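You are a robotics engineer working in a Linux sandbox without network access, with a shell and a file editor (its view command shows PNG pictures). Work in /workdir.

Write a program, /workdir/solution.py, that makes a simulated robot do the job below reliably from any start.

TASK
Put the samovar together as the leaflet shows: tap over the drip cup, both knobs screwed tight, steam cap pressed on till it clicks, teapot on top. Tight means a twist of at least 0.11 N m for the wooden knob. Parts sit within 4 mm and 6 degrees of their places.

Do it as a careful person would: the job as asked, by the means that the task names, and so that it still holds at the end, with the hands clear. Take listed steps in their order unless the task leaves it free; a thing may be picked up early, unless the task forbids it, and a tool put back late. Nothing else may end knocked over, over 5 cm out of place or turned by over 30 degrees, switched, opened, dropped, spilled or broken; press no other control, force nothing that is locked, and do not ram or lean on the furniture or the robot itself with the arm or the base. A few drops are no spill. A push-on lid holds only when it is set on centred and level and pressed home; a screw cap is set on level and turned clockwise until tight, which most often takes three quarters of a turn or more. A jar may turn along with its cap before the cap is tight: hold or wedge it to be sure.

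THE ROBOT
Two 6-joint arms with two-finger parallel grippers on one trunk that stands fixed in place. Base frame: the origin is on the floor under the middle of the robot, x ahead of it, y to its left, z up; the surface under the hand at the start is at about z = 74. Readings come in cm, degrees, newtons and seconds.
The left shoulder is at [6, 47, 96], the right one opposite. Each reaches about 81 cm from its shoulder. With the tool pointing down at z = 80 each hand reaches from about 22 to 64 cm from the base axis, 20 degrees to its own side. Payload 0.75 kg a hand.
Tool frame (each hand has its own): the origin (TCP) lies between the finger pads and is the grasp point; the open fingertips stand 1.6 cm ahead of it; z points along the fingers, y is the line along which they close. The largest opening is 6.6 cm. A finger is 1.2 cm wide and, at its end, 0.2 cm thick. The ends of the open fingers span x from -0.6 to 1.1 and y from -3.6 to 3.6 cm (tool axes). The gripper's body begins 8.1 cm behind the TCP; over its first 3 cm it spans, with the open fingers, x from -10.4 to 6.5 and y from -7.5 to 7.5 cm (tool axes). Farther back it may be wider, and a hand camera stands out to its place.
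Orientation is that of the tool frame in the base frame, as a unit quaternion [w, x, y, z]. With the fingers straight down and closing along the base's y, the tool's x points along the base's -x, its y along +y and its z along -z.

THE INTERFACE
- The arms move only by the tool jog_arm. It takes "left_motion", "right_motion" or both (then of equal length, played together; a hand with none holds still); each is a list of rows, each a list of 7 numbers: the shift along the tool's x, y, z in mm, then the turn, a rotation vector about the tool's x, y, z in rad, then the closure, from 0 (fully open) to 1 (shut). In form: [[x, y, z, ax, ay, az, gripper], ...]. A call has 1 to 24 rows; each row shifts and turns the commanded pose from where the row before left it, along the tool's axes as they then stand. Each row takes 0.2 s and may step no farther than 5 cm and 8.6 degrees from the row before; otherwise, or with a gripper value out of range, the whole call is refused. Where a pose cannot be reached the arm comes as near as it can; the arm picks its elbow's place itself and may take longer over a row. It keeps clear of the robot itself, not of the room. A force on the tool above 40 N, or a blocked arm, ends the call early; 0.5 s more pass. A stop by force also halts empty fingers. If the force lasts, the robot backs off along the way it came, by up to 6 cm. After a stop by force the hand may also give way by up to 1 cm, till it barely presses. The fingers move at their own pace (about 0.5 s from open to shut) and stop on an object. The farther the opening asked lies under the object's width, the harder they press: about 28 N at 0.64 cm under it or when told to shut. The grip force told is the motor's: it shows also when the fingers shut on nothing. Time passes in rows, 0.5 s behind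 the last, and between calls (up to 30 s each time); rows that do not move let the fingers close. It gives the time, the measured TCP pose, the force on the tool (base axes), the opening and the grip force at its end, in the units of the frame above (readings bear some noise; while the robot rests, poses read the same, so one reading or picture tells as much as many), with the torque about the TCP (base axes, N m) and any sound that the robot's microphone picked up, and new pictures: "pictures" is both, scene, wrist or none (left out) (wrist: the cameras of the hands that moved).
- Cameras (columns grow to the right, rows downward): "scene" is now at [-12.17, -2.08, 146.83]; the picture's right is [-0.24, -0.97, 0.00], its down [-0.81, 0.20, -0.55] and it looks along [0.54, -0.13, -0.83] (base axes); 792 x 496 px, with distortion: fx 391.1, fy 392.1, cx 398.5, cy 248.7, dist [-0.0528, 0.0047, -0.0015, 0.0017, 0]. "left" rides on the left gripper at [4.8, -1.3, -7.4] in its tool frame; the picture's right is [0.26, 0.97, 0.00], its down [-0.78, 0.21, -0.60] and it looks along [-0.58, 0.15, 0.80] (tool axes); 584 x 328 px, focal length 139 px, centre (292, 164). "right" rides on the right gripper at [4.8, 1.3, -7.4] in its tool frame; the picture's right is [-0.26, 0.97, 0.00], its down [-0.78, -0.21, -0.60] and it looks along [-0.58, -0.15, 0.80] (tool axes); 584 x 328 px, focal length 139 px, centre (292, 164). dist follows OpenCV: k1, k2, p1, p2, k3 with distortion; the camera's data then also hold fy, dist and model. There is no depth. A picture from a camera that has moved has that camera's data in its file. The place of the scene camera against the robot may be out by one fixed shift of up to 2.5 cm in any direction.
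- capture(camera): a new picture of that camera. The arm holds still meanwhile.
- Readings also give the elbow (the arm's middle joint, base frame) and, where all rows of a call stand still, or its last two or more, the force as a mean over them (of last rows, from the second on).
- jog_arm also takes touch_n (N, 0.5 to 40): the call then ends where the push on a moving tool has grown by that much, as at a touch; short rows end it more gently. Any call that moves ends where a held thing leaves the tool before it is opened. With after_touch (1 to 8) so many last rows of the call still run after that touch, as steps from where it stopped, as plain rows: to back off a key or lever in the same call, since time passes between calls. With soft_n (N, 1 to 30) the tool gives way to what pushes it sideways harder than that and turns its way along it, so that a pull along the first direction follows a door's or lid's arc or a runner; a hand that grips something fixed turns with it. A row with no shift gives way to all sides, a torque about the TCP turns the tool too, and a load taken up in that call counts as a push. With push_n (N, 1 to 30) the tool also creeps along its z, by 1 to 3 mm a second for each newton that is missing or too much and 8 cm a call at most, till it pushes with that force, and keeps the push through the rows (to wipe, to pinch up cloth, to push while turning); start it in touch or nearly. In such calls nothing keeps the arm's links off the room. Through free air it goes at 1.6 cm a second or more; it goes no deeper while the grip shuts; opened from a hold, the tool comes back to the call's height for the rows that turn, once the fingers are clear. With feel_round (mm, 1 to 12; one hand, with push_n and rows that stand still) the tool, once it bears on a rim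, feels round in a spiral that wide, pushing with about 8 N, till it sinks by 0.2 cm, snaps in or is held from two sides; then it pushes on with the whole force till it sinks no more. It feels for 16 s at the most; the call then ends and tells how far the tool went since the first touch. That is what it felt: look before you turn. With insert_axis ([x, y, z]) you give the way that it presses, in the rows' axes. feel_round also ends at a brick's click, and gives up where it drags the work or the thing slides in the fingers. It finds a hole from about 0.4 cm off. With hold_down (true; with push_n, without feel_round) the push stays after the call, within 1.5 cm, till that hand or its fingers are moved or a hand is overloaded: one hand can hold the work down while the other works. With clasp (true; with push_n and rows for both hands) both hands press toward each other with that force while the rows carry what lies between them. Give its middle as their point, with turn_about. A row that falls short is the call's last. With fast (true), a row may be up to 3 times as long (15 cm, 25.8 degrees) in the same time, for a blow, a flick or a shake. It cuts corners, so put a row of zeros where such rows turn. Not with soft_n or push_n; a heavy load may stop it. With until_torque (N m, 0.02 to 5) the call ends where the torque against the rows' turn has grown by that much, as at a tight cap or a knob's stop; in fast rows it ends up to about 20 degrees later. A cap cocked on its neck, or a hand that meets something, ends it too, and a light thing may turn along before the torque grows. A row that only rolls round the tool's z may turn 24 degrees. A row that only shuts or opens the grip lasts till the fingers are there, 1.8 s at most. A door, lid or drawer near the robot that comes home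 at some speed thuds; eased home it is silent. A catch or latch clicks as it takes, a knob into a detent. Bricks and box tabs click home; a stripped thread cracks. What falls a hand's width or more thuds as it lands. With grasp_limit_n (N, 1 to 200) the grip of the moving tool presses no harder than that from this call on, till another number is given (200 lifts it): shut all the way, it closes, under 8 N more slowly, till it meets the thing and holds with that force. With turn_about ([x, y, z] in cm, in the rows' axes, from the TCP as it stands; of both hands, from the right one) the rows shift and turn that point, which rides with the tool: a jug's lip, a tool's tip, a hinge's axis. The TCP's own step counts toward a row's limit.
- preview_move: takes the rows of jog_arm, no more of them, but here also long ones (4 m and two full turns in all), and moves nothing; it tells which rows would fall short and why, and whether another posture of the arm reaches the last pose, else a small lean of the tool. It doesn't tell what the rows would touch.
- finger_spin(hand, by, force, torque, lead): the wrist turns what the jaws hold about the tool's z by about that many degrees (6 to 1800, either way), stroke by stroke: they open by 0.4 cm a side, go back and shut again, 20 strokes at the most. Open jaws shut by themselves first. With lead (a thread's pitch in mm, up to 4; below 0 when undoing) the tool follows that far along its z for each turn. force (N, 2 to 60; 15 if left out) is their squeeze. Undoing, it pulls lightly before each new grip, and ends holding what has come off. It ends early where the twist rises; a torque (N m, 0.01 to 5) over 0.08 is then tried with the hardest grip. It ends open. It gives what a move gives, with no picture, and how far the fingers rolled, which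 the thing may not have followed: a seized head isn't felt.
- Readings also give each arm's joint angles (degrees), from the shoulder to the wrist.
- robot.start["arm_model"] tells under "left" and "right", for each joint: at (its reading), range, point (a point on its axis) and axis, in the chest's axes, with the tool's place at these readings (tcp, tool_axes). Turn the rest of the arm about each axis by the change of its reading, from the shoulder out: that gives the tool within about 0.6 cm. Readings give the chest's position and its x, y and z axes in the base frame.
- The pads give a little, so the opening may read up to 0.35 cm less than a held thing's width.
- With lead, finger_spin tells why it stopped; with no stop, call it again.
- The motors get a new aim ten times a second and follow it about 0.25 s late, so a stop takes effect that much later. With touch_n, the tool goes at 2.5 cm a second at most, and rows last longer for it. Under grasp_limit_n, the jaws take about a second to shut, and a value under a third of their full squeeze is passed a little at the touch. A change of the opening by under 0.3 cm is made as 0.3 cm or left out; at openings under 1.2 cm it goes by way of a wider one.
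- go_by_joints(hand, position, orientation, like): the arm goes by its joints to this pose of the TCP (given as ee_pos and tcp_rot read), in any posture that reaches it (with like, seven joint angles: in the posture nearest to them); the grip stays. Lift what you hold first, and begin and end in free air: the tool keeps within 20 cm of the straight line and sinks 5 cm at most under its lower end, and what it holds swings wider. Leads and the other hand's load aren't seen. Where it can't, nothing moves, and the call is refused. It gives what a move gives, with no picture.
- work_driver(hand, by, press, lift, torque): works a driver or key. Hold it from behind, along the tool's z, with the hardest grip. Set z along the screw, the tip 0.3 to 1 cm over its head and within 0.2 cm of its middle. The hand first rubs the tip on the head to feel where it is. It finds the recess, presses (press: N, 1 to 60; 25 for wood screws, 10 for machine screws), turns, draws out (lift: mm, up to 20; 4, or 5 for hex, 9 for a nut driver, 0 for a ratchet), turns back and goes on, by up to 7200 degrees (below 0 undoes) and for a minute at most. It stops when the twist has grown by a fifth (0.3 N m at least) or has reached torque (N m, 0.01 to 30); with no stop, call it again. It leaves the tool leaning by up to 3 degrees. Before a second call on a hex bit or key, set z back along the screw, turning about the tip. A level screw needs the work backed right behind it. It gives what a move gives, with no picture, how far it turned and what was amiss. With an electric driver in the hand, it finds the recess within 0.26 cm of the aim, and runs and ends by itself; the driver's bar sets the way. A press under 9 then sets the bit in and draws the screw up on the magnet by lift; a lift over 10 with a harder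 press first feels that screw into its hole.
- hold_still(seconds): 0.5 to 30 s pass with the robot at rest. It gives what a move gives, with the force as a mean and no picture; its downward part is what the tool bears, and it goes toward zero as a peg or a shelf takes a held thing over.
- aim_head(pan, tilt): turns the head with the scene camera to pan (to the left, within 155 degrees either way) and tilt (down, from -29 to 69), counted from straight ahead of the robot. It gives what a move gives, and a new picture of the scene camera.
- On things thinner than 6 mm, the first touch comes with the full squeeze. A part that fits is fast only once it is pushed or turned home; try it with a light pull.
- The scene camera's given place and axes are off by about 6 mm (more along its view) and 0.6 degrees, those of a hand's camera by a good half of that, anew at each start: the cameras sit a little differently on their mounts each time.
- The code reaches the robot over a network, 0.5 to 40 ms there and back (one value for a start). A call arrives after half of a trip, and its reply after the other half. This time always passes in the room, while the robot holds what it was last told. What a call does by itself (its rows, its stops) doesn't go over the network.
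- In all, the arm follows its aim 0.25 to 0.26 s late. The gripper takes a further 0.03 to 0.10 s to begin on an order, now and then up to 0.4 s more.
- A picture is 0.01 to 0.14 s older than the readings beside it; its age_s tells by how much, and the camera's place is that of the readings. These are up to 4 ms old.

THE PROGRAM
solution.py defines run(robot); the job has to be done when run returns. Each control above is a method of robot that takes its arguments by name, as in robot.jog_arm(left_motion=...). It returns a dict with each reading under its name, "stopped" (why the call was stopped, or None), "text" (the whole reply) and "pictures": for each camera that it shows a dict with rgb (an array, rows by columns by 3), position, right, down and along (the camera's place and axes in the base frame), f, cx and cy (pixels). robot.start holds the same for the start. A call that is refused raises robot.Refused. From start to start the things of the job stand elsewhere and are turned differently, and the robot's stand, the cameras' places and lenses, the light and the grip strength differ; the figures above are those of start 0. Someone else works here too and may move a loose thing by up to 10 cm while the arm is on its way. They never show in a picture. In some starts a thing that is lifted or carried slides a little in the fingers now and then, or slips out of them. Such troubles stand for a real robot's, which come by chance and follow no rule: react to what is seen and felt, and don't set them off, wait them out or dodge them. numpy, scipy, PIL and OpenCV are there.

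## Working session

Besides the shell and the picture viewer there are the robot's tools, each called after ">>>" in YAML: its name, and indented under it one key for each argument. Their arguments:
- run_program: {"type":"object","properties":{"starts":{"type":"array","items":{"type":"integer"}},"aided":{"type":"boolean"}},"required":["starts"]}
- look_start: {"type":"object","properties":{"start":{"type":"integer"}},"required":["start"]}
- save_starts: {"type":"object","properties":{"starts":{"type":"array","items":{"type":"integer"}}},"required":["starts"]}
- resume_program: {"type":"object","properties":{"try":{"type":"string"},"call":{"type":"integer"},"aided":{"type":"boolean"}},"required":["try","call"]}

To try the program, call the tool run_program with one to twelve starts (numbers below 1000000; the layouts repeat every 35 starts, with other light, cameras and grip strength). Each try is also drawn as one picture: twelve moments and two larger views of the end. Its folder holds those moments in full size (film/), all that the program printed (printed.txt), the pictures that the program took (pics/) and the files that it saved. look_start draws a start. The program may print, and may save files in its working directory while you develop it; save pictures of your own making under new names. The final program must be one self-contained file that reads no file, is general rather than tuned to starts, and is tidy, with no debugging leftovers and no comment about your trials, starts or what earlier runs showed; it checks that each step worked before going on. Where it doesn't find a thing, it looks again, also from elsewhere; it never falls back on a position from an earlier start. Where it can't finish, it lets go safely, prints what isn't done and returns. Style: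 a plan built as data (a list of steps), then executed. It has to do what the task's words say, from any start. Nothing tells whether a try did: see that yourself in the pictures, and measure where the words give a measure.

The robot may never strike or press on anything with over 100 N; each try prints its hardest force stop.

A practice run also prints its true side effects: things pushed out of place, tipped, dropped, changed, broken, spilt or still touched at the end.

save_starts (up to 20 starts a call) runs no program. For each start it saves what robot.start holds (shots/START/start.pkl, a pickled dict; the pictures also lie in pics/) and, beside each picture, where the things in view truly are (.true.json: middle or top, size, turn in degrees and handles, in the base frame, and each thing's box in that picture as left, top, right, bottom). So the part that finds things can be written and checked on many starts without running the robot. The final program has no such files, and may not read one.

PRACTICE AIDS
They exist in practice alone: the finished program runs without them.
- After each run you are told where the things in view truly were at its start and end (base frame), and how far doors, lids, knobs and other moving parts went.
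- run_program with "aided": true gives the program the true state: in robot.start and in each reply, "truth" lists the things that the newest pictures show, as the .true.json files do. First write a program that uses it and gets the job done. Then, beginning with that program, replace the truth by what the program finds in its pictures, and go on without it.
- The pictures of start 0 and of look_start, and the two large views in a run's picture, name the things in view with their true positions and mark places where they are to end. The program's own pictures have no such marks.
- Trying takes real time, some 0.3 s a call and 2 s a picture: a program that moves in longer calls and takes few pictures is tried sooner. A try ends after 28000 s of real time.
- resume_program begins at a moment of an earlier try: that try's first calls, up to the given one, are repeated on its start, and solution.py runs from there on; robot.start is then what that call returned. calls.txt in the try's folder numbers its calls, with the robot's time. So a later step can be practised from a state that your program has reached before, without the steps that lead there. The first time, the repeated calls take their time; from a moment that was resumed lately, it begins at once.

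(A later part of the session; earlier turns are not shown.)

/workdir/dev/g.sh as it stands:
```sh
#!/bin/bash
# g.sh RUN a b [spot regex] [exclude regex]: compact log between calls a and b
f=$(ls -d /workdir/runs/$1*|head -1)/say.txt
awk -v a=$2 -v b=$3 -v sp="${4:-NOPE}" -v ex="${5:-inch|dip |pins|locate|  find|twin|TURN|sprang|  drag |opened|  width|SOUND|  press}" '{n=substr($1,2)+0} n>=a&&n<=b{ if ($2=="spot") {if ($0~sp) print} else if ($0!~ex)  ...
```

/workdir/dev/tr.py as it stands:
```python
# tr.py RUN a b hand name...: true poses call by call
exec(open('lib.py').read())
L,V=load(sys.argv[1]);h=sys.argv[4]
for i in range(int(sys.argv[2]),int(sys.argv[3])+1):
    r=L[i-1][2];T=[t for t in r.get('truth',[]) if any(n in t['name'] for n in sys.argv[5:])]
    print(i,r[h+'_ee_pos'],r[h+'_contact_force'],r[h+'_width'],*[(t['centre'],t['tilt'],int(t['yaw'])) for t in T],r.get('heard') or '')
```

>>> run_program:
  starts: [235,236,237,238,239,240,241,242,243,244,245,246]
  aided: true

```text
start 235: the program ran to its end; ended at 1346 s after 858 calls; force stops 0; side effects: none; picture: runs/051_start235/film.png
truly, at the start (base frame, cm): samovar foot middle [43.1, 6.0, 77.1], turned -90.0 degrees; ash pan middle [30.4, 19.9, 75.0], turned -15.0 degrees; iron grate middle [35.4, -11.8, 75.4], turned 104.0 degrees; samovar urn middle [61.3, 29.4, 82.9], turned -74.0 degrees; ring lid middle [51.9, -14.0, 75.7], turned -92.0 degrees; samovar crown middle [55.1, -31.1, 76.2], turned -119.0 degrees; small teapot middle [38.4, -33.9, 77.9], turned 112.0 degrees; small teapot lid middle [25.5, -28.0, 75.6], turned 117.0 degrees; tap key middle [25.5, 29.9, 77.1], turned -127.0 degrees; wooden knob middle [27.6, -5.9, 75.2], turned 109.0 degrees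; wooden knob middle [39.1, 35.2, 75.2], turned 57.0 degrees; steam cap middle [56.0, -2.9, 75.0], turned 19.0 degrees; key block middle [30.0, 41.0, 75.1], turned -90.0 degrees
truly, at the end (base frame, cm): samovar foot middle [30.6, 1.7, 77.1], turned -90.0 degrees; samovar urn middle [32.7, 1.6, 88.3], turned -90.0 degrees; ring lid middle [36.4, 1.7, 93.5], turned -90.0 degrees; samovar crown middle [36.4, 1.6, 97.4], turned -28.0 degrees; small teapot middle [36.5, 1.8, 102.3], turned -90.0 degrees; small teapot lid middle [36.5, 1.8, 107.2], turned 43.0 degrees; tap key middle [24.3, 1.5, 86.7], turned -91.0 degrees; wooden knob middle [36.5, -4.5, 94.6], turned -59.0 degrees; wooden knob middle [36.4, 7.9, 94.6], turned -112.0 degrees; steam cap middle [30.6, 1.7, 93.9], turned -8.0 degrees; key block middle [30.0, 41.0, 75.1], turned -90.0 degrees
The samovar is put together.

start 236: the program ran to its end; ended at 1279 s after 852 calls; force stops 0; side effects: none; picture: runs/051_start236/film.png
truly, at the start (base frame, cm): samovar foot middle [42.0, 8.9, 77.1], turned -95.0 degrees; ash pan middle [26.5, -5.4, 75.0], turned 6.0 degrees; iron grate middle [34.6, -13.7, 75.4], turned 2.0 degrees; samovar urn middle [52.8, 33.6, 82.9], turned -93.0 degrees; ring lid middle [53.6, -8.9, 75.7], turned -96.0 degrees; samovar crown middle [50.4, -27.5, 76.2], turned 165.0 degrees; small teapot middle [35.8, -37.9, 77.9], turned -77.0 degrees; small teapot lid middle [35.8, -24.8, 75.6], turned 4.0 degrees; tap key middle [29.4, 50.5, 77.1], turned -158.0 degrees; wooden knob middle [44.2, 52.1, 75.2], turned 149.0 degrees; wooden knob middle [24.5, 6.1, 75.2], turned 37.0 degrees; steam cap middle [25.9, 14.4, 75.0], turned 35.0 degrees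; key block middle [30.0, 41.0, 75.1], turned -90.0 degrees
truly, at the end (base frame, cm): samovar foot middle [30.3, 4.2, 77.1], turned -95.0 degrees; samovar urn middle [32.6, 4.0, 88.3], turned -94.0 degrees; ring lid middle [36.4, 3.7, 93.5], turned -95.0 degrees; samovar crown middle [36.3, 3.8, 97.4], turned 114.0 degrees; small teapot middle [36.5, 3.9, 102.3], turned -95.0 degrees; small teapot lid middle [36.4, 3.9, 107.2], turned -77.0 degrees; tap key middle [24.2, 4.6, 86.7], turned 84.0 degrees; wooden knob middle [37.0, 9.9, 94.6], turned -109.0 degrees; wooden knob middle [35.9, -2.4, 94.6], turned -94.0 degrees; steam cap middle [30.7, 4.2, 93.9], turned 91.0 degrees; key block middle [30.0, 41.0, 75.1], turned -90.0 degrees
The samovar is put together.

start 237: the program ran to its end; ended at 1373 s after 881 calls; force stops 0; side effects: none; picture: runs/051_start237/film.png
truly, at the start (base frame, cm): samovar foot middle [49.0, 10.6, 77.1], turned -89.0 degrees; ash pan middle [29.9, 12.4, 75.0], turned 132.0 degrees; iron grate middle [36.6, -10.0, 75.4], turned 8.0 degrees; samovar urn middle [52.8, 38.4, 82.9], turned 0.0 degrees; ring lid middle [51.7, -7.6, 75.7], turned 12.0 degrees; samovar crown middle [59.5, -33.5, 76.2], turned 42.0 degrees; small teapot middle [40.4, -34.1, 77.9], turned -33.0 degrees; small teapot lid middle [30.6, -20.5, 75.6], turned 87.0 degrees; tap key middle [32.0, 56.4, 77.1], turned -10.0 degrees; wooden knob middle [29.2, 49.7, 75.2], turned -92.0 degrees; wooden knob middle [35.9, 22.0, 75.2], turned 138.0 degrees; steam cap middle [42.8, -22.3, 75.0], turned 116.0 degrees; key block middle [35.0, 46.0, 75.1], turned -90.0 degrees
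truly, at the end (base frame, cm): samovar foot middle [30.9, 0.1, 77.1], turned -73.0 degrees; samovar urn middle [33.1, 0.7, 88.3], turned -73.0 degrees; ring lid middle [36.5, 1.7, 93.5], turned -77.0 degrees; samovar crown middle [36.6, 1.8, 97.4], turned 124.0 degrees; small teapot middle [36.7, 1.8, 102.3], turned -73.0 degrees; small teapot lid middle [36.6, 1.8, 107.2], turned -3.0 degrees; tap key middle [25.0, -1.7, 86.7], turned -73.0 degrees; wooden knob middle [35.1, 7.8, 94.6], turned -85.0 degrees; wooden knob middle [37.9, -4.3, 94.6], turned -94.0 degrees; steam cap middle [30.9, 0.4, 93.9], turned -19.0 degrees; key block middle [35.0, 46.0, 75.1], turned -90.0 degrees
urn: the left arm was stopped: stopped in row 13 (left hand): the held thing left the tool; the commanded pose is now the measured one
ring lid: the right arm was stopped: stopped in row 5 (right hand): the held thing left the tool; the commanded pose is now the measured one
The samovar is put together.

start 238: the program ran to its end; ended at 1576 s after 985 calls; force stops 0; side effects: none; picture: runs/051_start238/film.png
truly, at the start (base frame, cm): samovar foot middle [53.5, 5.8, 77.1], turned -121.0 degrees; ash pan middle [38.6, -20.2, 75.0], turned -144.0 degrees; iron grate middle [29.7, -14.5, 75.4], turned -95.0 degrees; samovar urn middle [52.5, 36.6, 82.9], turned 77.0 degrees; ring lid middle [53.8, -16.2, 75.7], turned -179.0 degrees; samovar crown middle [51.3, -31.9, 76.2], turned 167.0 degrees; small teapot middle [38.9, -35.7, 77.9], turned 81.0 degrees; small teapot lid middle [26.1, -29.2, 75.6], turned 62.0 degrees; tap key middle [34.5, 38.6, 77.1], turned -8.0 degrees; wooden knob middle [36.6, -2.9, 75.2], turned 17.0 degrees; wooden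 knob middle [32.5, 14.2, 75.2], turned 62.0 degrees; steam cap middle [27.5, -41.0, 75.0], turned 180.0 degrees; key block middle [30.0, 36.0, 75.1], turned -90.0 degrees
truly, at the end (base frame, cm): samovar foot middle [30.7, 7.1, 77.1], turned -121.0 degrees; samovar urn middle [32.6, 5.9, 88.3], turned -121.0 degrees; ring lid middle [35.8, 4.0, 93.5], turned -122.0 degrees; samovar crown middle [35.8, 4.1, 97.4], turned 132.0 degrees; small teapot middle [35.8, 4.1, 102.3], turned -120.0 degrees; small teapot lid middle [35.8, 4.0, 107.2], turned -74.0 degrees; tap key middle [25.3, 10.3, 86.7], turned 59.0 degrees; wooden knob middle [32.5, -1.3, 94.6], turned 1.0 degrees; wooden knob middle [39.0, 9.2, 94.6], turned 60.0 degrees; steam cap middle [30.8, 7.0, 93.9], turned 101.0 degrees; key block middle [30.0, 36.0, 75.1], turned -90.0 degrees
teapot lid: the right arm was stopped: stopped in row 5 (right hand): the held thing left the tool; the commanded pose is now the measured one
teapot lid: the right arm was stopped: stopped in row 10 (right hand): the held thing left the tool; the commanded pose is now the measured one
The samovar is put together.

start 239: the program ran to its end; ended at 1353 s after 864 calls; force stops 0; side effects: none; picture: runs/051_start239/film.png
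truly, at the start (base frame, cm): samovar foot middle [52.5, 2.1, 77.1], turned 91.0 degrees; ash pan middle [22.9, 6.0, 75.0], turned -118.0 degrees; iron grate middle [31.9, -4.0, 75.4], turned 104.0 degrees; samovar urn middle [60.0, 27.5, 82.9], turned 156.0 degrees; ring lid middle [37.1, -21.2, 75.7], turned -93.0 degrees; samovar crown middle [53.3, -34.9, 76.2], turned -109.0 degrees; small teapot middle [38.3, -47.7, 77.9], turned 75.0 degrees; small teapot lid middle [21.5, -18.5, 75.6], turned -102.0 degrees; tap key middle [30.9, 34.3, 77.1], turned 82.0 degrees; wooden knob middle [29.8, 23.3, 75.2], turned -165.0 degrees; wooden knob middle [31.5, 8.0, 75.2], turned -140.0 degrees; steam cap middle [28.7, -32.6, 75.0], turned -15.0 degrees; key block middle [25.0, 36.0, 75.1], turned -90.0 degrees; leaflet middle [71.2, -26.9, 87.3], turned -88.0 degrees
truly, at the end (base frame, cm): samovar foot middle [40.2, 3.5, 77.1], turned 106.0 degrees; samovar urn middle [38.2, 2.7, 88.3], turned 104.0 degrees; ring lid middle [34.7, 1.9, 93.5], turned 104.0 degrees; samovar crown middle [34.7, 1.9, 97.4], turned -10.0 degrees; small teapot middle [34.6, 2.0, 102.3], turned 105.0 degrees; small teapot lid middle [34.5, 2.0, 107.2], turned 153.0 degrees; tap key middle [46.5, 4.7, 86.7], turned -76.0 degrees; wooden knob middle [33.2, 7.9, 94.6], turned -117.0 degrees; wooden knob middle [36.2, -4.1, 94.6], turned -75.0 degrees; steam cap middle [40.3, 3.3, 93.9], turned 162.0 degrees; key block middle [25.0, 36.0, 75.1], turned -90.0 degrees
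The samovar is put together.

start 240: the program ran to its end; ended at 1351 s after 871 calls; force stops 0; side effects: none; picture: runs/051_start240/film.png
truly, at the start (base frame, cm): samovar foot middle [48.7, 2.2, 77.1], turned -99.0 degrees; ash pan middle [35.6, -32.0, 75.0], turned 86.0 degrees; iron grate middle [37.9, -20.3, 75.4], turned -110.0 degrees; samovar urn middle [57.1, 30.0, 82.9], turned 154.0 degrees; ring lid middle [53.8, -22.1, 75.7], turned -96.0 degrees; samovar crown middle [54.7, -42.2, 76.2], turned 65.0 degrees; small teapot middle [30.8, -47.1, 77.9], turned -88.0 degrees; small teapot lid middle [28.9, -9.5, 75.6], turned 58.0 degrees; tap key middle [35.9, 20.2, 77.1], turned -89.0 degrees; wooden knob middle [29.2, 22.1, 75.2], turned -95.0 degrees; wooden knob middle [30.8, 1.3, 75.2], turned 108.0 degrees; steam cap middle [38.6, -13.1, 75.0], turned 33.0 degrees; key block middle [30.0, 36.0, 75.1], turned -90.0 degrees
truly, at the end (base frame, cm): samovar foot middle [33.1, 7.5, 77.1], turned -128.0 degrees; samovar urn middle [34.9, 6.3, 88.3], turned -128.0 degrees; ring lid middle [37.7, 4.0, 93.5], turned -129.0 degrees; samovar crown middle [37.8, 4.0, 97.4], turned 44.0 degrees; small teapot middle [37.7, 4.0, 102.3], turned -128.0 degrees; small teapot lid middle [37.8, 4.1, 107.2], turned 36.0 degrees; tap key middle [28.2, 11.6, 86.7], turned -128.0 degrees; wooden knob middle [33.8, -0.9, 94.6], turned -154.0 degrees; wooden knob middle [41.6, 8.8, 94.6], turned 120.0 degrees; steam cap middle [33.2, 7.6, 93.9], turned -82.0 degrees; key block middle [30.0, 36.0, 75.1], turned -90.0 degrees
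foot: the left arm was stopped: stopped in row 19 (left hand): the held thing left the tool; the commanded pose is now the measured one
ash pan: the right arm was stopped: stopped in row 5 (right hand): the held thing left the tool; the commanded pose is now the measured one
The samovar is put together.

start 241: the program ran to its end; ended at 1600 s after 962 calls; force stops 0; side effects: none; picture: runs/051_start241/film.png
truly, at the start (base frame, cm): samovar foot middle [71.2, 16.1, 77.1], turned 85.0 degrees; ash pan middle [50.0, 13.5, 75.0], turned 149.0 degrees; iron grate middle [32.2, -5.9, 75.4], turned 81.0 degrees; samovar urn middle [49.9, 41.6, 82.9], turned -176.0 degrees; ring lid middle [51.0, -4.7, 75.7], turned -90.0 degrees; samovar crown middle [55.9, -20.9, 76.2], turned -71.0 degrees; small teapot middle [31.8, -17.2, 77.9], turned -172.0 degrees; small teapot lid middle [31.6, 2.8, 75.6], turned 82.0 degrees; tap key middle [43.5, 57.9, 77.1], turned 8.0 degrees; wooden knob middle [25.8, 22.4, 75.2], turned -176.0 degrees; wooden knob middle [31.3, 12.8, 75.2], turned 161.0 degrees; steam cap middle [45.1, 22.9, 75.0], turned 94.0 degrees; key block middle [30.0, 51.0, 75.1], turned -90.0 degrees
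truly, at the end (base frame, cm): samovar foot middle [33.5, 9.3, 77.1], turned 86.0 degrees; samovar urn middle [31.5, 9.4, 88.3], turned 86.0 degrees; ring lid middle [27.8, 9.6, 93.5], turned 87.0 degrees; samovar crown middle [55.9, -20.9, 76.2], turned -71.0 degrees; small teapot middle [31.8, -17.2, 77.9], turned -172.0 degrees; small teapot lid middle [40.5, 51.8, 75.6], turned 118.0 degrees; tap key middle [39.9, 9.0, 86.7], turned -89.0 degrees; wooden knob middle [27.4, 3.4, 94.6], turned 71.0 degrees; wooden knob middle [28.1, 15.8, 94.6], turned 99.0 degrees; steam cap middle [33.6, 9.3, 93.9], turned -167.0 degrees; key block middle [30.0, 51.0, 75.1], turned -90.0 degrees
steam cap: the fingers missed the tap key
steam cap: the tap key does not show where it was
steam cap: the tap key does not show where it was
steam cap: the tap key does not show where it was
steam cap: the tap key does not show where it was
steam cap: the tap key does not show where it was
steam cap: the tap key does not show where it was
steam cap: the tap key does not show where it was
steam cap: the tap key does not show where it was
steam cap: the tap key does not show where it was
Not done: tap key, crown, teapot, teapot lid

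start 242: the program ran to its end; ended at 1311 s after 869 calls; force stops 0; side effects: none; picture: runs/051_start242/film.png
truly, at the start (base frame, cm): samovar foot middle [44.8, -3.7, 77.1], turned 12.0 degrees; ash pan middle [28.5, -18.2, 75.0], turned -145.0 degrees; iron grate middle [36.4, -29.5, 75.4], turned -125.0 degrees; samovar urn middle [54.9, 29.0, 82.9], turned -162.0 degrees; ring lid middle [57.1, -32.0, 75.7], turned -21.0 degrees; samovar crown middle [60.4, -51.8, 76.2], turned -70.0 degrees; small teapot middle [43.7, -54.4, 77.9], turned -106.0 degrees; small teapot lid middle [32.2, -45.1, 75.6], turned -101.0 degrees; tap key middle [31.8, 9.7, 77.1], turned -109.0 degrees; wooden knob middle [56.6, -2.6, 75.2], turned 65.0 degrees; wooden knob middle [66.6, -15.4, 75.2], turned -85.0 degrees; steam cap middle [59.2, -14.0, 75.0], turned -40.0 degrees; key block middle [35.0, 26.0, 75.1], turned -90.0 degrees
truly, at the end (base frame, cm): samovar foot middle [35.1, -11.8, 77.1], turned 14.0 degrees; samovar urn middle [34.6, -9.7, 88.3], turned 12.0 degrees; ring lid middle [33.8, -6.2, 93.5], turned 13.0 degrees; samovar crown middle [33.8, -6.1, 97.4], turned -13.0 degrees; small teapot middle [33.9, -6.1, 102.3], turned 13.0 degrees; small teapot lid middle [34.0, -6.0, 107.2], turned 91.0 degrees; tap key middle [36.3, -18.1, 86.7], turned 13.0 degrees; wooden knob middle [27.7, -7.6, 94.6], turned 177.0 degrees; wooden knob middle [39.8, -4.8, 94.6], turned 161.0 degrees; steam cap middle [35.1, -11.9, 93.9], turned -13.0 degrees; key block middle [35.0, 26.0, 75.1], turned -90.0 degrees
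The samovar is put together.

start 243: the program ran to its end; ended at 1502 s after 921 calls; force stops 0; side effects: none; picture: runs/051_start243/film.png
truly, at the start (base frame, cm): samovar foot middle [55.7, 5.0, 77.1], turned 99.0 degrees; ash pan middle [36.7, 8.4, 75.0], turned -58.0 degrees; iron grate middle [43.3, -19.4, 75.4], turned 173.0 degrees; samovar urn middle [67.0, 41.7, 82.9], turned -143.0 degrees; ring lid middle [62.5, -14.7, 75.7], turned -94.0 degrees; samovar crown middle [58.6, -31.0, 76.2], turned -179.0 degrees; small teapot middle [43.5, -37.2, 77.9], turned 177.0 degrees; small teapot lid middle [62.0, -43.5, 75.6], turned -156.0 degrees; tap key middle [45.7, 44.2, 77.1], turned 147.0 degrees; wooden knob middle [36.9, 25.9, 75.2], turned -79.0 degrees; wooden knob middle [54.6, 18.4, 75.2], turned -151.0 degrees; steam cap middle [46.3, 19.7, 75.0], turned -44.0 degrees; key block middle [40.0, 41.0, 75.1], turned -90.0 degrees
truly, at the end (base frame, cm): samovar foot middle [45.6, 12.7, 77.1], turned 100.0 degrees; samovar urn middle [43.5, 12.2, 88.3], turned 97.0 degrees; ring lid middle [40.0, 11.7, 93.5], turned 98.0 degrees; samovar crown middle [58.6, -31.0, 76.2], turned -179.0 degrees; small teapot middle [43.5, -37.2, 77.9], turned 177.0 degrees; small teapot lid middle [62.0, -43.5, 75.6], turned -156.0 degrees; tap key middle [51.9, 13.2, 86.7], turned -81.0 degrees; wooden knob middle [40.9, 5.5, 94.6], turned 47.0 degrees; wooden knob middle [39.1, 17.8, 94.6], turned 109.0 degrees; steam cap middle [56.9, 22.0, 74.9], turned -5.0 degrees; key block middle [40.0, 41.0, 75.1], turned -90.0 degrees
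grate: the right arm was stopped: stopped in row 8 (right hand): the held thing left the tool; the commanded pose is now the measured one
urn: the second knob has moved
first knob: the left arm was stopped: stopped in row 10 (left hand): the held thing left the tool; the commanded pose is now the measured one
first knob: the first knob has moved
steam cap: the left arm was stopped: stopped in row 5 (left hand): the held thing left the tool; the commanded pose is now the measured one
steam cap: no way leads the steam cap to its seat
steam cap: no way leads the steam cap to its seat
steam cap: no way leads the steam cap to its seat
steam cap: no way leads the steam cap to its seat
steam cap: no way leads the steam cap to its seat
steam cap: no way leads the steam cap to its seat
steam cap: no way leads the steam cap to its seat
steam cap: no way leads the steam cap to its seat
steam cap: no way leads the steam cap to its seat
Not done: steam cap, crown, teapot, teapot lid

start 244: the program ran to its end; ended at 2227 s after 1160 calls; force stops 0; side effects: sam pot lid on the floor; picture: runs/051_start244/film.png
truly, at the start (base frame, cm): samovar foot middle [41.2, 10.5, 77.1], turned -95.0 degrees; ash pan middle [27.1, -8.8, 75.0], turned -89.0 degrees; iron grate middle [34.5, -18.8, 75.4], turned -115.0 degrees; samovar urn middle [61.4, 41.1, 82.9], turned -97.0 degrees; ring lid middle [54.8, -9.7, 75.7], turned -109.0 degrees; samovar crown middle [54.9, -27.5, 76.2], turned 120.0 degrees; small teapot middle [39.7, -40.6, 77.9], turned -70.0 degrees; small teapot lid middle [24.3, -23.3, 75.6], turned -92.0 degrees; tap key middle [30.2, 48.8, 77.1], turned -125.0 degrees; wooden knob middle [25.2, 0.0, 75.2], turned -92.0 degrees;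 wooden knob middle [63.8, 8.3, 75.2], turned -57.0 degrees; steam cap middle [34.6, 20.3, 75.0], turned 1.0 degrees; key block middle [30.0, 41.0, 75.1], turned -90.0 degrees
truly, at the end (base frame, cm): samovar foot middle [31.8, 4.4, 77.1], turned -108.0 degrees; samovar urn middle [33.8, 3.8, 88.3], turned -110.0 degrees; ring lid middle [37.2, 2.6, 93.5], turned -109.0 degrees; samovar crown middle [37.2, 2.6, 97.4], turned 100.0 degrees; small teapot middle [37.2, 2.4, 102.3], turned -110.0 degrees; tap key middle [25.8, 6.7, 86.7], turned 70.0 degrees; wooden knob middle [35.2, -3.3, 94.6], turned 90.0 degrees; wooden knob middle [39.1, 8.4, 94.6], turned -124.0 degrees; steam cap middle [31.7, 4.4, 93.9], turned 69.0 degrees; key block middle [30.0, 41.0, 75.1], turned -90.0 degrees
teapot lid: the right arm was stopped: stopped in row 18 (right hand): the held thing left the tool; the commanded pose is now the measured one
teapot lid: not in sight: teapot lid
teapot lid: not in sight: teapot lid
teapot lid: not in sight: teapot lid
teapot lid: not in sight: teapot lid
teapot lid: not in sight: teapot lid
teapot lid: not in sight: teapot lid
teapot lid: not in sight: teapot lid
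teapot lid: not in sight: teapot lid
teapot lid: not in sight: teapot lid
Not done: teapot lid

start 245: the program ran to its end; ended at 1718 s after 1069 calls; force stops 0; side effects: none; picture: runs/051_start245/film.png
truly, at the start (base frame, cm): samovar foot middle [43.6, -3.5, 77.1], turned -94.0 degrees; ash pan middle [33.3, -16.9, 75.0], turned 45.0 degrees; iron grate middle [34.0, -26.5, 75.4], turned -90.0 degrees; samovar urn middle [64.2, 21.5, 82.9], turned 72.0 degrees; ring lid middle [49.3, -22.4, 75.7], turned -106.0 degrees; samovar crown middle [54.1, -45.6, 76.2], turned -54.0 degrees; small teapot middle [36.0, -52.8, 77.9], turned -168.0 degrees; small teapot lid middle [24.9, -34.7, 75.6], turned 122.0 degrees; tap key middle [39.6, 27.8, 77.1], turned 55.0 degrees; wooden knob middle [33.3, 9.0, 75.2], turned 133.0 degrees; wooden knob middle [26.3, -10.9, 75.2], turned 72.0 degrees; steam cap middle [62.4, -2.8, 75.0], turned 96.0 degrees; key block middle [30.0, 31.0, 75.1], turned -90.0 degrees; leaflet middle [75.5, -28.9, 87.3], turned -91.0 degrees
truly, at the end (base frame, cm): samovar foot middle [31.0, -0.6, 77.1], turned -79.0 degrees; samovar urn middle [33.1, -0.2, 88.3], turned -79.0 degrees; ring lid middle [36.7, 0.5, 93.5], turned -80.0 degrees; samovar crown middle [36.7, 0.6, 97.4], turned 63.0 degrees; small teapot middle [36.8, 0.5, 102.3], turned -79.0 degrees; small teapot lid middle [36.8, 0.6, 107.2], turned -1.0 degrees; tap key middle [24.7, -1.9, 86.7], turned -79.0 degrees; wooden knob middle [35.7, 6.6, 94.6], turned 153.0 degrees; wooden knob middle [37.8, -5.6, 94.6], turned -4.0 degrees; steam cap middle [31.0, -0.5, 93.9], turned -12.0 degrees; key block middle [30.0, 31.0, 75.1],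 turned -90.0 degrees
foot: the right arm was stopped: stopped in row 5 (right hand): the held thing left the tool; the commanded pose is now the measured one
urn: the second knob has moved
first knob: the right arm was stopped: stopped in row 1 (right hand): the held thing left the tool; the commanded pose is now the measured one
first knob: the first knob has moved
steam cap: the steam cap does not click
steam cap: the steam cap has moved
The samovar is put together.

start 246: the program ran to its end; ended at 1533 s after 1021 calls; force stops 0; side effects: none; picture: runs/051_start246/film.png
truly, at the start (base frame, cm): samovar foot middle [56.6, 9.0, 77.1], turned -105.0 degrees; ash pan middle [46.3, -10.1, 75.0], turned -101.0 degrees; iron grate middle [37.5, -10.1, 75.4], turned 163.0 degrees; samovar urn middle [55.9, 36.1, 82.9], turned 89.0 degrees; ring lid middle [60.8, -11.8, 75.7], turned -173.0 degrees; samovar crown middle [65.1, -36.5, 76.2], turned -162.0 degrees; small teapot middle [43.6, -43.7, 77.9], turned -88.0 degrees; small teapot lid middle [46.1, -27.1, 75.6], turned -70.0 degrees; tap key middle [39.6, 45.5, 77.1], turned -66.0 degrees; wooden knob middle [35.0, 14.5, 75.2], turned -108.0 degrees; wooden knob middle [35.7, 51.8, 75.2], turned -8.0 degrees; steam cap middle [56.1, -23.7, 75.0], turned -2.0 degrees; key block middle [40.0, 41.0, 75.1], turned -90.0 degrees
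truly, at the end (base frame, cm): samovar foot middle [33.6, 3.3, 77.1], turned -106.0 degrees; samovar urn middle [35.6, 2.6, 88.3], turned -106.0 degrees; ring lid middle [39.3, 1.7, 93.5], turned -106.0 degrees; samovar crown middle [39.1, 1.6, 97.4], turned -120.0 degrees; small teapot middle [39.1, 1.6, 102.3], turned -106.0 degrees; small teapot lid middle [39.0, 1.6, 107.2], turned -145.0 degrees; tap key middle [27.4, 4.9, 86.7], turned -105.0 degrees; wooden knob middle [37.6, -4.2, 94.6], turned 75.0 degrees; wooden knob middle [40.9, 7.7, 94.6], turned -152.0 degrees; steam cap middle [33.7, 3.3, 93.9], turned -3.0 degrees; key block middle [40.0, 41.0, 75.1], turned -90.0 degrees
The samovar is put together.
```

```bash
cd /workdir/dev; n=$(grep "STEP steam" ../runs/051_start241/say.txt | head -1 | tr -d '[]' | cut -d' ' -f1); echo $n; W=190 ./g.sh 051_start241 $((n+40)) $((n+100)) "tap key|spot urn" "inch|dip |pins|twin|TURN|sprang|  press|turn |aside|doubt" | head -50; grep -h -A4 "SLIDE tap key" ../runs/051_start2*/say.txt >/dev/null; for s in 235 236 237 238 239 240 242 244 245 246; do awk '/SLIDE tap key/{f=1} f&&/pick|width|dragged/{print} /dragged/{f=0}' ../runs/051_start$s/say.txt | sed 's/\[ */[/g; s/  */ /g; s/ \]/]/g; s/belief-err/be/; s/.*TRUE z \[[^]]*\]/T/' | tr '\n' ' ' | cut -c1-200; echo; done
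```

```text
742
[790] SOUND heard: snap
[794] spot urn ok d29 sh0.54 n57/57 sur0.2 [0.04 -0.06 -0.01] [-0.3 -0.1 -0.] tf [-0.91 0.69 0.07] yaw 1 tilt 0
[794] spot tap key BAD d23 sh0.34 n67/67 sur0.1 [0.02 0.04 -0.01] [-0.1 -0.2 0.4] tf [-0.82 0.72 0.06] yaw -0 tilt 0
[794] placed steam cap [0. 0. 0. 0.04 0.05 -14.92] T c [33.6, 9.0, 93.9] tilt 0 yaw -169.0 be [0.82 -0.58 -0.12]
[794] misfit urn [-0.09 -0.09 -0.01 0.41 -0.03 -2.27] T c [31.4, 9.3, 88.3] tilt 0 yaw 84.0 be [0.87 -0.65 -0.07]
[794] misfit ring lid [-0.05 -0.15 -0.01 -0.21 -0.18 1.13] T c [27.9, 9.6, 93.5] tilt 0 yaw 85.0 be [0.74 -0.62 -0.08]
[794] misfit tap key [0.11 0.08 0.03 -0.76 0.64 -178.85] T c [39.8, 8.5, 86.7] tilt 0 yaw -96.0 be [0.79 -0.75 -0.05]
[794] SLIDE tap key left cost 2.2 True [40.6 7.75 83.49] yaw -96 -> [40.6 7.75 83.49] yaw -96 tilt 1
[798] spot urn BAD d26 sh0.40 n24/26 sur0.6 [-0.09 -0.04 -0.02] [0. 0.1 -0.5] tf [-0.78 0.68 0.08] yaw 1 tilt 0
[798] JUMP REFUSED teapot 2.677313698589213
[798] spot tap key ok d19 sh0.53 n72/71 sur0.5 [-0.03 -0.08 0.01] [0. -0.3 0.2] tf [-0.78 0.83 0.04] yaw 0 tilt 0
[798] spot urn ok d26 sh0.56 n25/26 sur0.1 [-0.19 -0.07 0.04] [-1.7 1.3 -1.1] tf [-0.67 0.72 0.02] yaw 2 tilt 0
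[800] spot urn BAD d23 sh0.34 n27/26 sur0.9 [-0.33 -0.14 -0.02] [-0.5 1. 1.3] tf [-0.32 0.69 0.08] yaw 1 tilt 0
[800] spot tap key ok d16 sh0.56 n71/72 sur1.6 [0.18 0.09 0.08] [-0.4 -1.1 1.1] tf [-0.76 0.86 0.07] yaw 1 tilt 0
[800] spot urn ok d24 sh0.73 n28/26 sur1.0 [-0.68 -0.06 -0.59] [0.4 5.6 -1.3] tf [-0.08 0.62 0.61] yaw 3 tilt 0
[804] pick tap key left miss [-0.13 0.01 -0.03 0. 0. 0.] [-47.95 44.34 58.09 -0.33 84.85 52.78] T c [39.8, 8.5, 86.7] tilt 0 yaw -96.0 be [0.36 -1.22 -1.74]
[806] width 1.82
[806] TROUBLE the fingers missed the tap key
[808] STEP steam cap t 1244.3
[811] spot urn ok d78 sh0.53 n131/125 sur3.3 [0.21 0.2 -0.33] [-0.5 -2.7 -1.2] tf [-0.32 0.21 0.76] yaw 6 tilt 0
[811] find tap key
[811] locate 0.80 0.60 [48.98 9.01 74.]
[811] locate 0.69 0.45 [50.09 13.4 75.34]
[811] locate 0.69 0.46 [53.84 12.8 74.44]
[811] spot tap key ok d94 sh0.46 n50/50 sur0.0 [-0.03 -0.03 -0.] [-0. -0. -2.5] tf [-9.15 -0.37 9.55] yaw -172 tilt 0
[811] misfit urn [0.01 0.59 -0.66 4.44 0.6 -4.25] T c [31.4, 9.3, 88.3] tilt 0 yaw 85.0 be [0.2 -0.43 -0.73]
[811] SLIDE urn left cost 0.9 True [27.96 9.15 79.18] yaw 81 -> [27.96 9.15 79.18] yaw 86 tilt 3
[814] spot urn ok d31 sh0.53 n104/101 sur1.5 [-0.03 -0.01 0.1] [0.1 -0.6 0.3] tf [-0.4 0.49 0.1] yaw 3 tilt 0
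[816] spot urn ok d27 sh0.49 n104/100 sur2.0 [-0.02 -0.02 0.16] [-0.1 -0.5 0.2] tf [-0.53 0.56 0.01] yaw 3 tilt 0
[816] JUMP REFUSED teapot 2.46540426666067
[819] pick urn left miss [-0.03 0. 0.03 0. 0. 0.] [-59.2 18.18 82.66 2.29 82.71 -5.35] T c [31.4, 9.3, 88.3] tilt 0 yaw 85.0 be [0.56 -0.56 -0.16]
[821] width 4.85
[823] drag [0.33 -0.13 0.03 0.08 -1.86 -0.83] 4.82 [2.7, -4.6, 1.0]
[824] drag [0.41 -0.14 0.02 0.06 -2.1 -0.11] 4.82 [4.5, -3.8, 1.7]
[825] drag [0.41 -0.12 0.02 0.07 -2.09 0.01] 4.82 [5.0, -4.9, 1.0]
[827] opened [-0.05 -0. -0.03 0.08 -0.11 0.01]
[829] spot urn ok d29 sh0.64 n101/101 sur0.9 [-0.02 -0.16 0.11] [-0.6 -0.1 0.3] tf [-0.68 0.7 -0.02] yaw -0 tilt 0
[829] dragged [0.46 -0.15 0.13 0.04 -2.58 -1.19] T c [31.5, 9.4, 88.3] tilt 0 yaw 86.0 be [0.7 -0.65 -0.08]
[829] misfit urn [-0.13 -0.03 -0.01 0.74 0.43 -1.23] T c [31.5, 9.4, 88.3] tilt 0 yaw 86.0 be [0.7 -0.65 -0.08]
[829] misfit ring lid [-0.07 -0.12 -0.01 -1.08 -0.31 1.88] T c [27.8, 9.6, 93.5] tilt 0 yaw 87.0 be [0.82 -0.57 -0.08]
[829] LEG tap key left cost 3.0 True [49. 9. 74.] -> [41. 8. 83.] yaw 84 lean 0 tilt 20
[834] spot urn BAD d26 sh0.14 n95/95 sur0.4 [0.02 0.03 -0.11] [0. 0.2 -0.2] tf [-0.73 0.59 0.19] yaw 2 tilt 0
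[834] spot tap key BAD d20 sh0.00 n67/67 sur0.0 [0. 0. 0.] [0. 0. 0.] tf [-9.05 0.01 9.55] yaw -171 tilt 0
[834] VANISHED tap key
[834] find tap key
[834] locate -1.00 0.00 None
[834] locate -1.00 0.00 None
[834] locate -1.00 0.00 None
[834] TROUBLE the tap key does not show where it was
[838] JUMP REFUSED urn 2.864429661962676
T c [24.3, 1.6, 86.7] tilt 0 yaw -87.0 be [0.18 0.14 -0.08] [743] width 0.51 T c [24.3, 1.5, 86.7] tilt 0 yaw -91.0 be [0.14 0.09 -0.1] 

T c [23.9, 4.8, 86.7] tilt 0 yaw 86.0 be [0.9 -0.48 -0.37] [719] width 0.48 T c [24.2, 4.6, 86.7] tilt 0 yaw 84.0 be [0.22 -0.13 -0.18] 

T c [25.0, -1.8, 86.7] tilt 0 yaw -72.0 be [-0.11 0.17 -0.03] [749] width 0.5 T c [25.0, -1.7, 86.7] tilt 0 yaw -73.0 be [-0.06 0.06 -0.03] 

T c [25.2, 10.2, 86.7] tilt 0 yaw 60.0 be [0.26 -0.2 -0.4] [738] width 0.51 T c [25.1, 10.3, 86.7] tilt 0 yaw 56.0 be [0.37 -0.25 -0.41] T c [24.9, 9.6, 86.7] tilt 0 yaw 59.0 be [-0.21 -0.07 -0.04] [7

T c [46.4, 4.7, 86.7] tilt 0 yaw -77.0 be [-0.16 -0.05 -0.08] [731] width 0.5 T c [46.5, 4.7, 86.7] tilt 0 yaw -76.0 be [-0.15 -0.04 -0.1] 

T c [28.2, 11.4, 86.7] tilt 0 yaw -129.0 be [0.26 0.12 0.] [736] width 0.49 T c [28.2, 11.6, 86.7] tilt 0 yaw -128.0 be [0.27 -0.08 -0.03] 

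T c [36.3, -18.0, 86.7] tilt 0 yaw 13.0 be [0.14 0.01 -0.02] [749] width 0.49 T c [36.3, -18.1, 86.7] tilt 0 yaw 13.0 be [0.25 0.05 -0.07] 

T c [25.9, 6.6, 86.7] tilt 0 yaw 71.0 be [-0.37 0.29 -0.09] [696] width 0.49 T c [25.8, 6.7, 86.7] tilt 0 yaw 70.0 be [-0.27 -0.08 -0.08] 

T c [25.0, -2.4, 86.7] tilt 0 yaw -75.0 be [0.59 0.01 -0.05] [900] width 0.49 T c [24.9, -2.5, 86.7] tilt 0 yaw -77.0 be [0.74 0.03 -0.05] T c [24.7, -1.9, 86.7] tilt 0 yaw -80.0 be [0.89 0.22 -0.07] 

T c [27.1, 2.9, 86.7] tilt 0 yaw -94.0 be [-0.64 0.02 -0.15] [837] width 0.51 T c [27.0, 3.0, 86.7] tilt 0 yaw -100.0 be [-0.49 -0.03 -0.14] T c [27.3, 4.9, 86.7] tilt 0 yaw -109.0 be [-0.57 0.02 -0.0
```

```bash
cd /workdir/dev; n=$(grep "STEP steam" ../runs/051_start243/say.txt | head -1 | tr -d '[]' | cut -d' ' -f1); echo $n; W=190 ./g.sh 051_start243 $n $((n+100)) "steam" "inch|dip |pins|TURN|sprang|  press|turn |aside|doubt" | head -40;  n=$(grep "STEP teapot lid" ../runs/051_start244/say.txt | head -1 | tr -d '[]' | cut -d' ' -f1); echo $n; W=190 ./g.sh 051_start244 $n $((n+30)) "teapot lid" "inch|dip |pins|TURN|sprang|  press|turn |aside|doubt" | head -30; python3 tr.py 051_start244 $((n+10)) $((n+22)) right "teapot lid"
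```

```text
890
[890] dragged [0.04 0.07 0.03 0.37 0.05 0.18] T c [40.0, 11.7, 93.5] tilt 0 yaw 98.0 be [-0.38 0.23 -0.01]
[890] misfit ring lid [0.02 -0.13 0.02 -0.24 -0.43 1.33] T c [40.0, 11.7, 93.5] tilt 0 yaw 98.0 be [-0.38 0.23 -0.01]
[890] misfit urn [-0.02 0.04 0.02 0.59 0.26 -2.75] T c [43.5, 12.2, 88.3] tilt 0 yaw 97.0 be [-0.26 0.11 -0.03]
[890] misfit ring lid [0.02 -0.11 0.01 -0.17 -0.35 1.35] T c [40.0, 11.7, 93.5] tilt 0 yaw 98.0 be [-0.39 0.22 -0.02]
[890] STEP steam cap t 1440.5
[890] LEG steam cap left cost 1.8 True [54. 24. 74.] -> [45. 13. 93.] yaw -112 lean 0 tilt 0
[895] spot steam cap ok d16 sh0.69 n50/50 sur0.0 [-0.03 0.01 -0.] [0. 0.1 -0.] tf [0.23 -0.12 -0.04] yaw -45 tilt 0
[897] spot steam cap ok d13 sh0.70 n51/51 sur0.1 [-0.02 -0. 0.02] [-0.1 0.1 0.] tf [0.22 -0.11 -0.06] yaw -45 tilt 0
[900] pick steam cap left miss [0.09 -0.04 0.03 -0. -0. -0.] [-23.92 51.2 66.95 -3.1 61.96 -86.84] T c [54.6, 24.1, 75.0] tilt 0 yaw 79.0 be [-0.2 0.12 0.04]
[902] width 1.77
[904] STOPPED jog_arm stopped in row 5 (left hand): the held thing left the tool; the commanded pose is now the measured one
[904] TROUBLE the left arm was stopped: stopped in row 5 (left hand): the held thing left the tool; the commanded pose is now the measured one
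[906] STEP steam cap t 1467.6
[909] find steam cap
[909] locate -1.00 0.00 None
[909] locate -1.00 0.00 None
[909] locate -1.00 0.00 None
[912] find steam cap
[912] locate 0.67 0.69 [56.61 22.3 74.]
[912] locate 0.71 0.61 [57. 23.16 74.94]
[912] locate 0.72 0.80 [56.17 22.26 75.78]
[912] spot steam cap ok d42 sh0.77 n50/50 sur0.0 [0.02 -0. -0.02] [-0. 0.1 0.3] tf [-0.33 -0.17 -0.82] yaw 174 tilt 93
[912] twin steam cap 8.577884431835255
[912] TROUBLE no way leads the steam cap to its seat
[916] STEP steam cap t 1491.0
[916] TROUBLE no way leads the steam cap to its seat
[917] STEP steam cap t 1494.2
[917] TROUBLE no way leads the steam cap to its seat
[918] STEP steam cap t 1496.3
[918] TROUBLE no way leads the steam cap to its seat
[920] STEP steam cap t 1498.5
[920] TROUBLE no way leads the steam cap to its seat
[920] STEP steam cap t 1498.5
[920] TROUBLE no way leads the steam cap to its seat
[920] STEP steam cap t 1498.5
[920] TROUBLE no way leads the steam cap to its seat
[921] STEP steam cap t 1498.5
[921] TROUBLE no way leads the steam cap to its seat
[921] STEP steam cap t 1498.5
[921] TROUBLE no way leads the steam cap to its seat
797
[797] spot teapot lid ok d84 sh0.67 n63/63 sur0.0 [0. -0. 0.] [-0. -0. 0.] tf [0.14 -0.17 -0.12] yaw -92 tilt 0
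[797] misfit teapot [0.19 -0.03 0.02 -0.12 -0.15 -0.16] T c [37.2, 2.4, 102.3] tilt 0 yaw -110.0 be [-0.34 0.12 0.01]
[797] STEP teapot lid t 1194.0
[797] LEG teapot lid right cost 1.8 True [24. -23. 74.] -> [37. 3. 106.] yaw -169 lean 0 tilt 40
[800] spot teapot lid ok d17 sh0.94 n29/30 sur0.3 [0.03 0.06 0.1] [0.1 0. -0.] tf [0.12 -0.23 -0.22] yaw -92 tilt 0
[802] spot teapot lid ok d14 sh0.96 n27/27 sur0.5 [-0. 0.03 0.12] [-0. 0.1 -0.] tf [0.15 -0.2 -0.24] yaw -92 tilt 0
[804] pick teapot lid right miss [-0.06 -0.06 0.06 0. 0. 0.] [42.14 37.95 103.99 14.34 75.28 15.1] T c [24.3, -23.3, 75.6] tilt 0 yaw -92.0 be [-0.15 0.17 0.12]
[806] width 1.36
[809] spot teapot lid ok d13 sh0.73 n20/21 sur2.2 [0.06 -0.02 -0.35] [-0.2 -1.2 0.] tf [0.06 -0.24 0.24] yaw -92 tilt 0
[809] in hand [-0.06 -0.02 0.05 0.29 -0.3 0.17] T c [24.3, -23.2, 78.7] tilt 0 yaw -92.0 be [-0.05 0.27 0.02]
[809] safe way True
[811] STOPPED jog_arm stopped in row 18 (right hand): the held thing left the tool; the commanded pose is now the measured one
[811] SOUND heard: thud
[811] TROUBLE the right arm was stopped: stopped in row 18 (right hand): the held thing left the tool; the commanded pose is now the measured one
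[812] SOUND heard: thud, thud
[814] STEP teapot lid t 1223.9
[818] find teapot lid
[818] locate -1.00 0.00 None
[821] find teapot lid
[821] locate -1.00 0.00 None
[824] find teapot lid
[824] locate -1.00 0.00 None
807 [25.04, -23.27, 76.84] [-0.5, 0.1, 1.0] 1.36 ([24.3, -23.3, 75.7], 0, -92) 
808 [25.1, -23.16, 79.93] [1.9, 2.1, -2.9] 1.36 ([24.3, -23.2, 78.7], 0, -92) 
809 [25.1, -23.16, 79.93] [1.9, 2.1, -2.9] 1.36 ([24.3, -23.2, 78.7], 0, -92) 
810 [17.37, -11.66, 97.31] [-0.9, -2.6, 0.0] 1.33 ([16.9, -12.5, 95.3], 0, -43) 
811 [23.68, -3.34, 99.68] [1.2, 1.8, -1.8] 0.0 ([12.3, -11.1, 24.5], 116, -159) thud
812 [23.69, -3.34, 99.69] [0.6, 0.4, 0.1] 0.0 ([-29.5, -156.1, 2.8], 90, -113) thud, thud
813 [23.69, -3.34, 99.69] [0.1, -0.4, -0.4] 1.51 ([-91.1, -288.4, 2.8], 90, -116) 
814 [23.6, -3.54, 106.57] [-0.2, -6.1, -1.8] 1.51 ([-125.7, -333.0, 1.6], 0, -93) 
815 [23.6, -3.41, 105.71] [-0.5, -4.5, -2.3] 1.51 ([-125.7, -333.0, 1.6], 0, -93) 
816 [36.36, -30.66, 112.03] [1.5, 2.3, 0.6] 1.51 ([-125.7, -333.0, 1.6], 0, -93) 
817 [26.06, -46.94, 109.03] [1.7, 0.2, 1.4] 1.51 ([-125.7, -333.0, 1.6], 0, -93) 
818 [26.06, -46.94, 109.03] [1.7, 0.2, 1.4] 1.51 ([-125.7, -333.0, 1.6], 0, -93) 
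819 [26.06, -46.94, 109.03] [1.6, 0.8, 1.5] 1.51 ([-125.7, -333.0, 1.6], 0, -93) 
```

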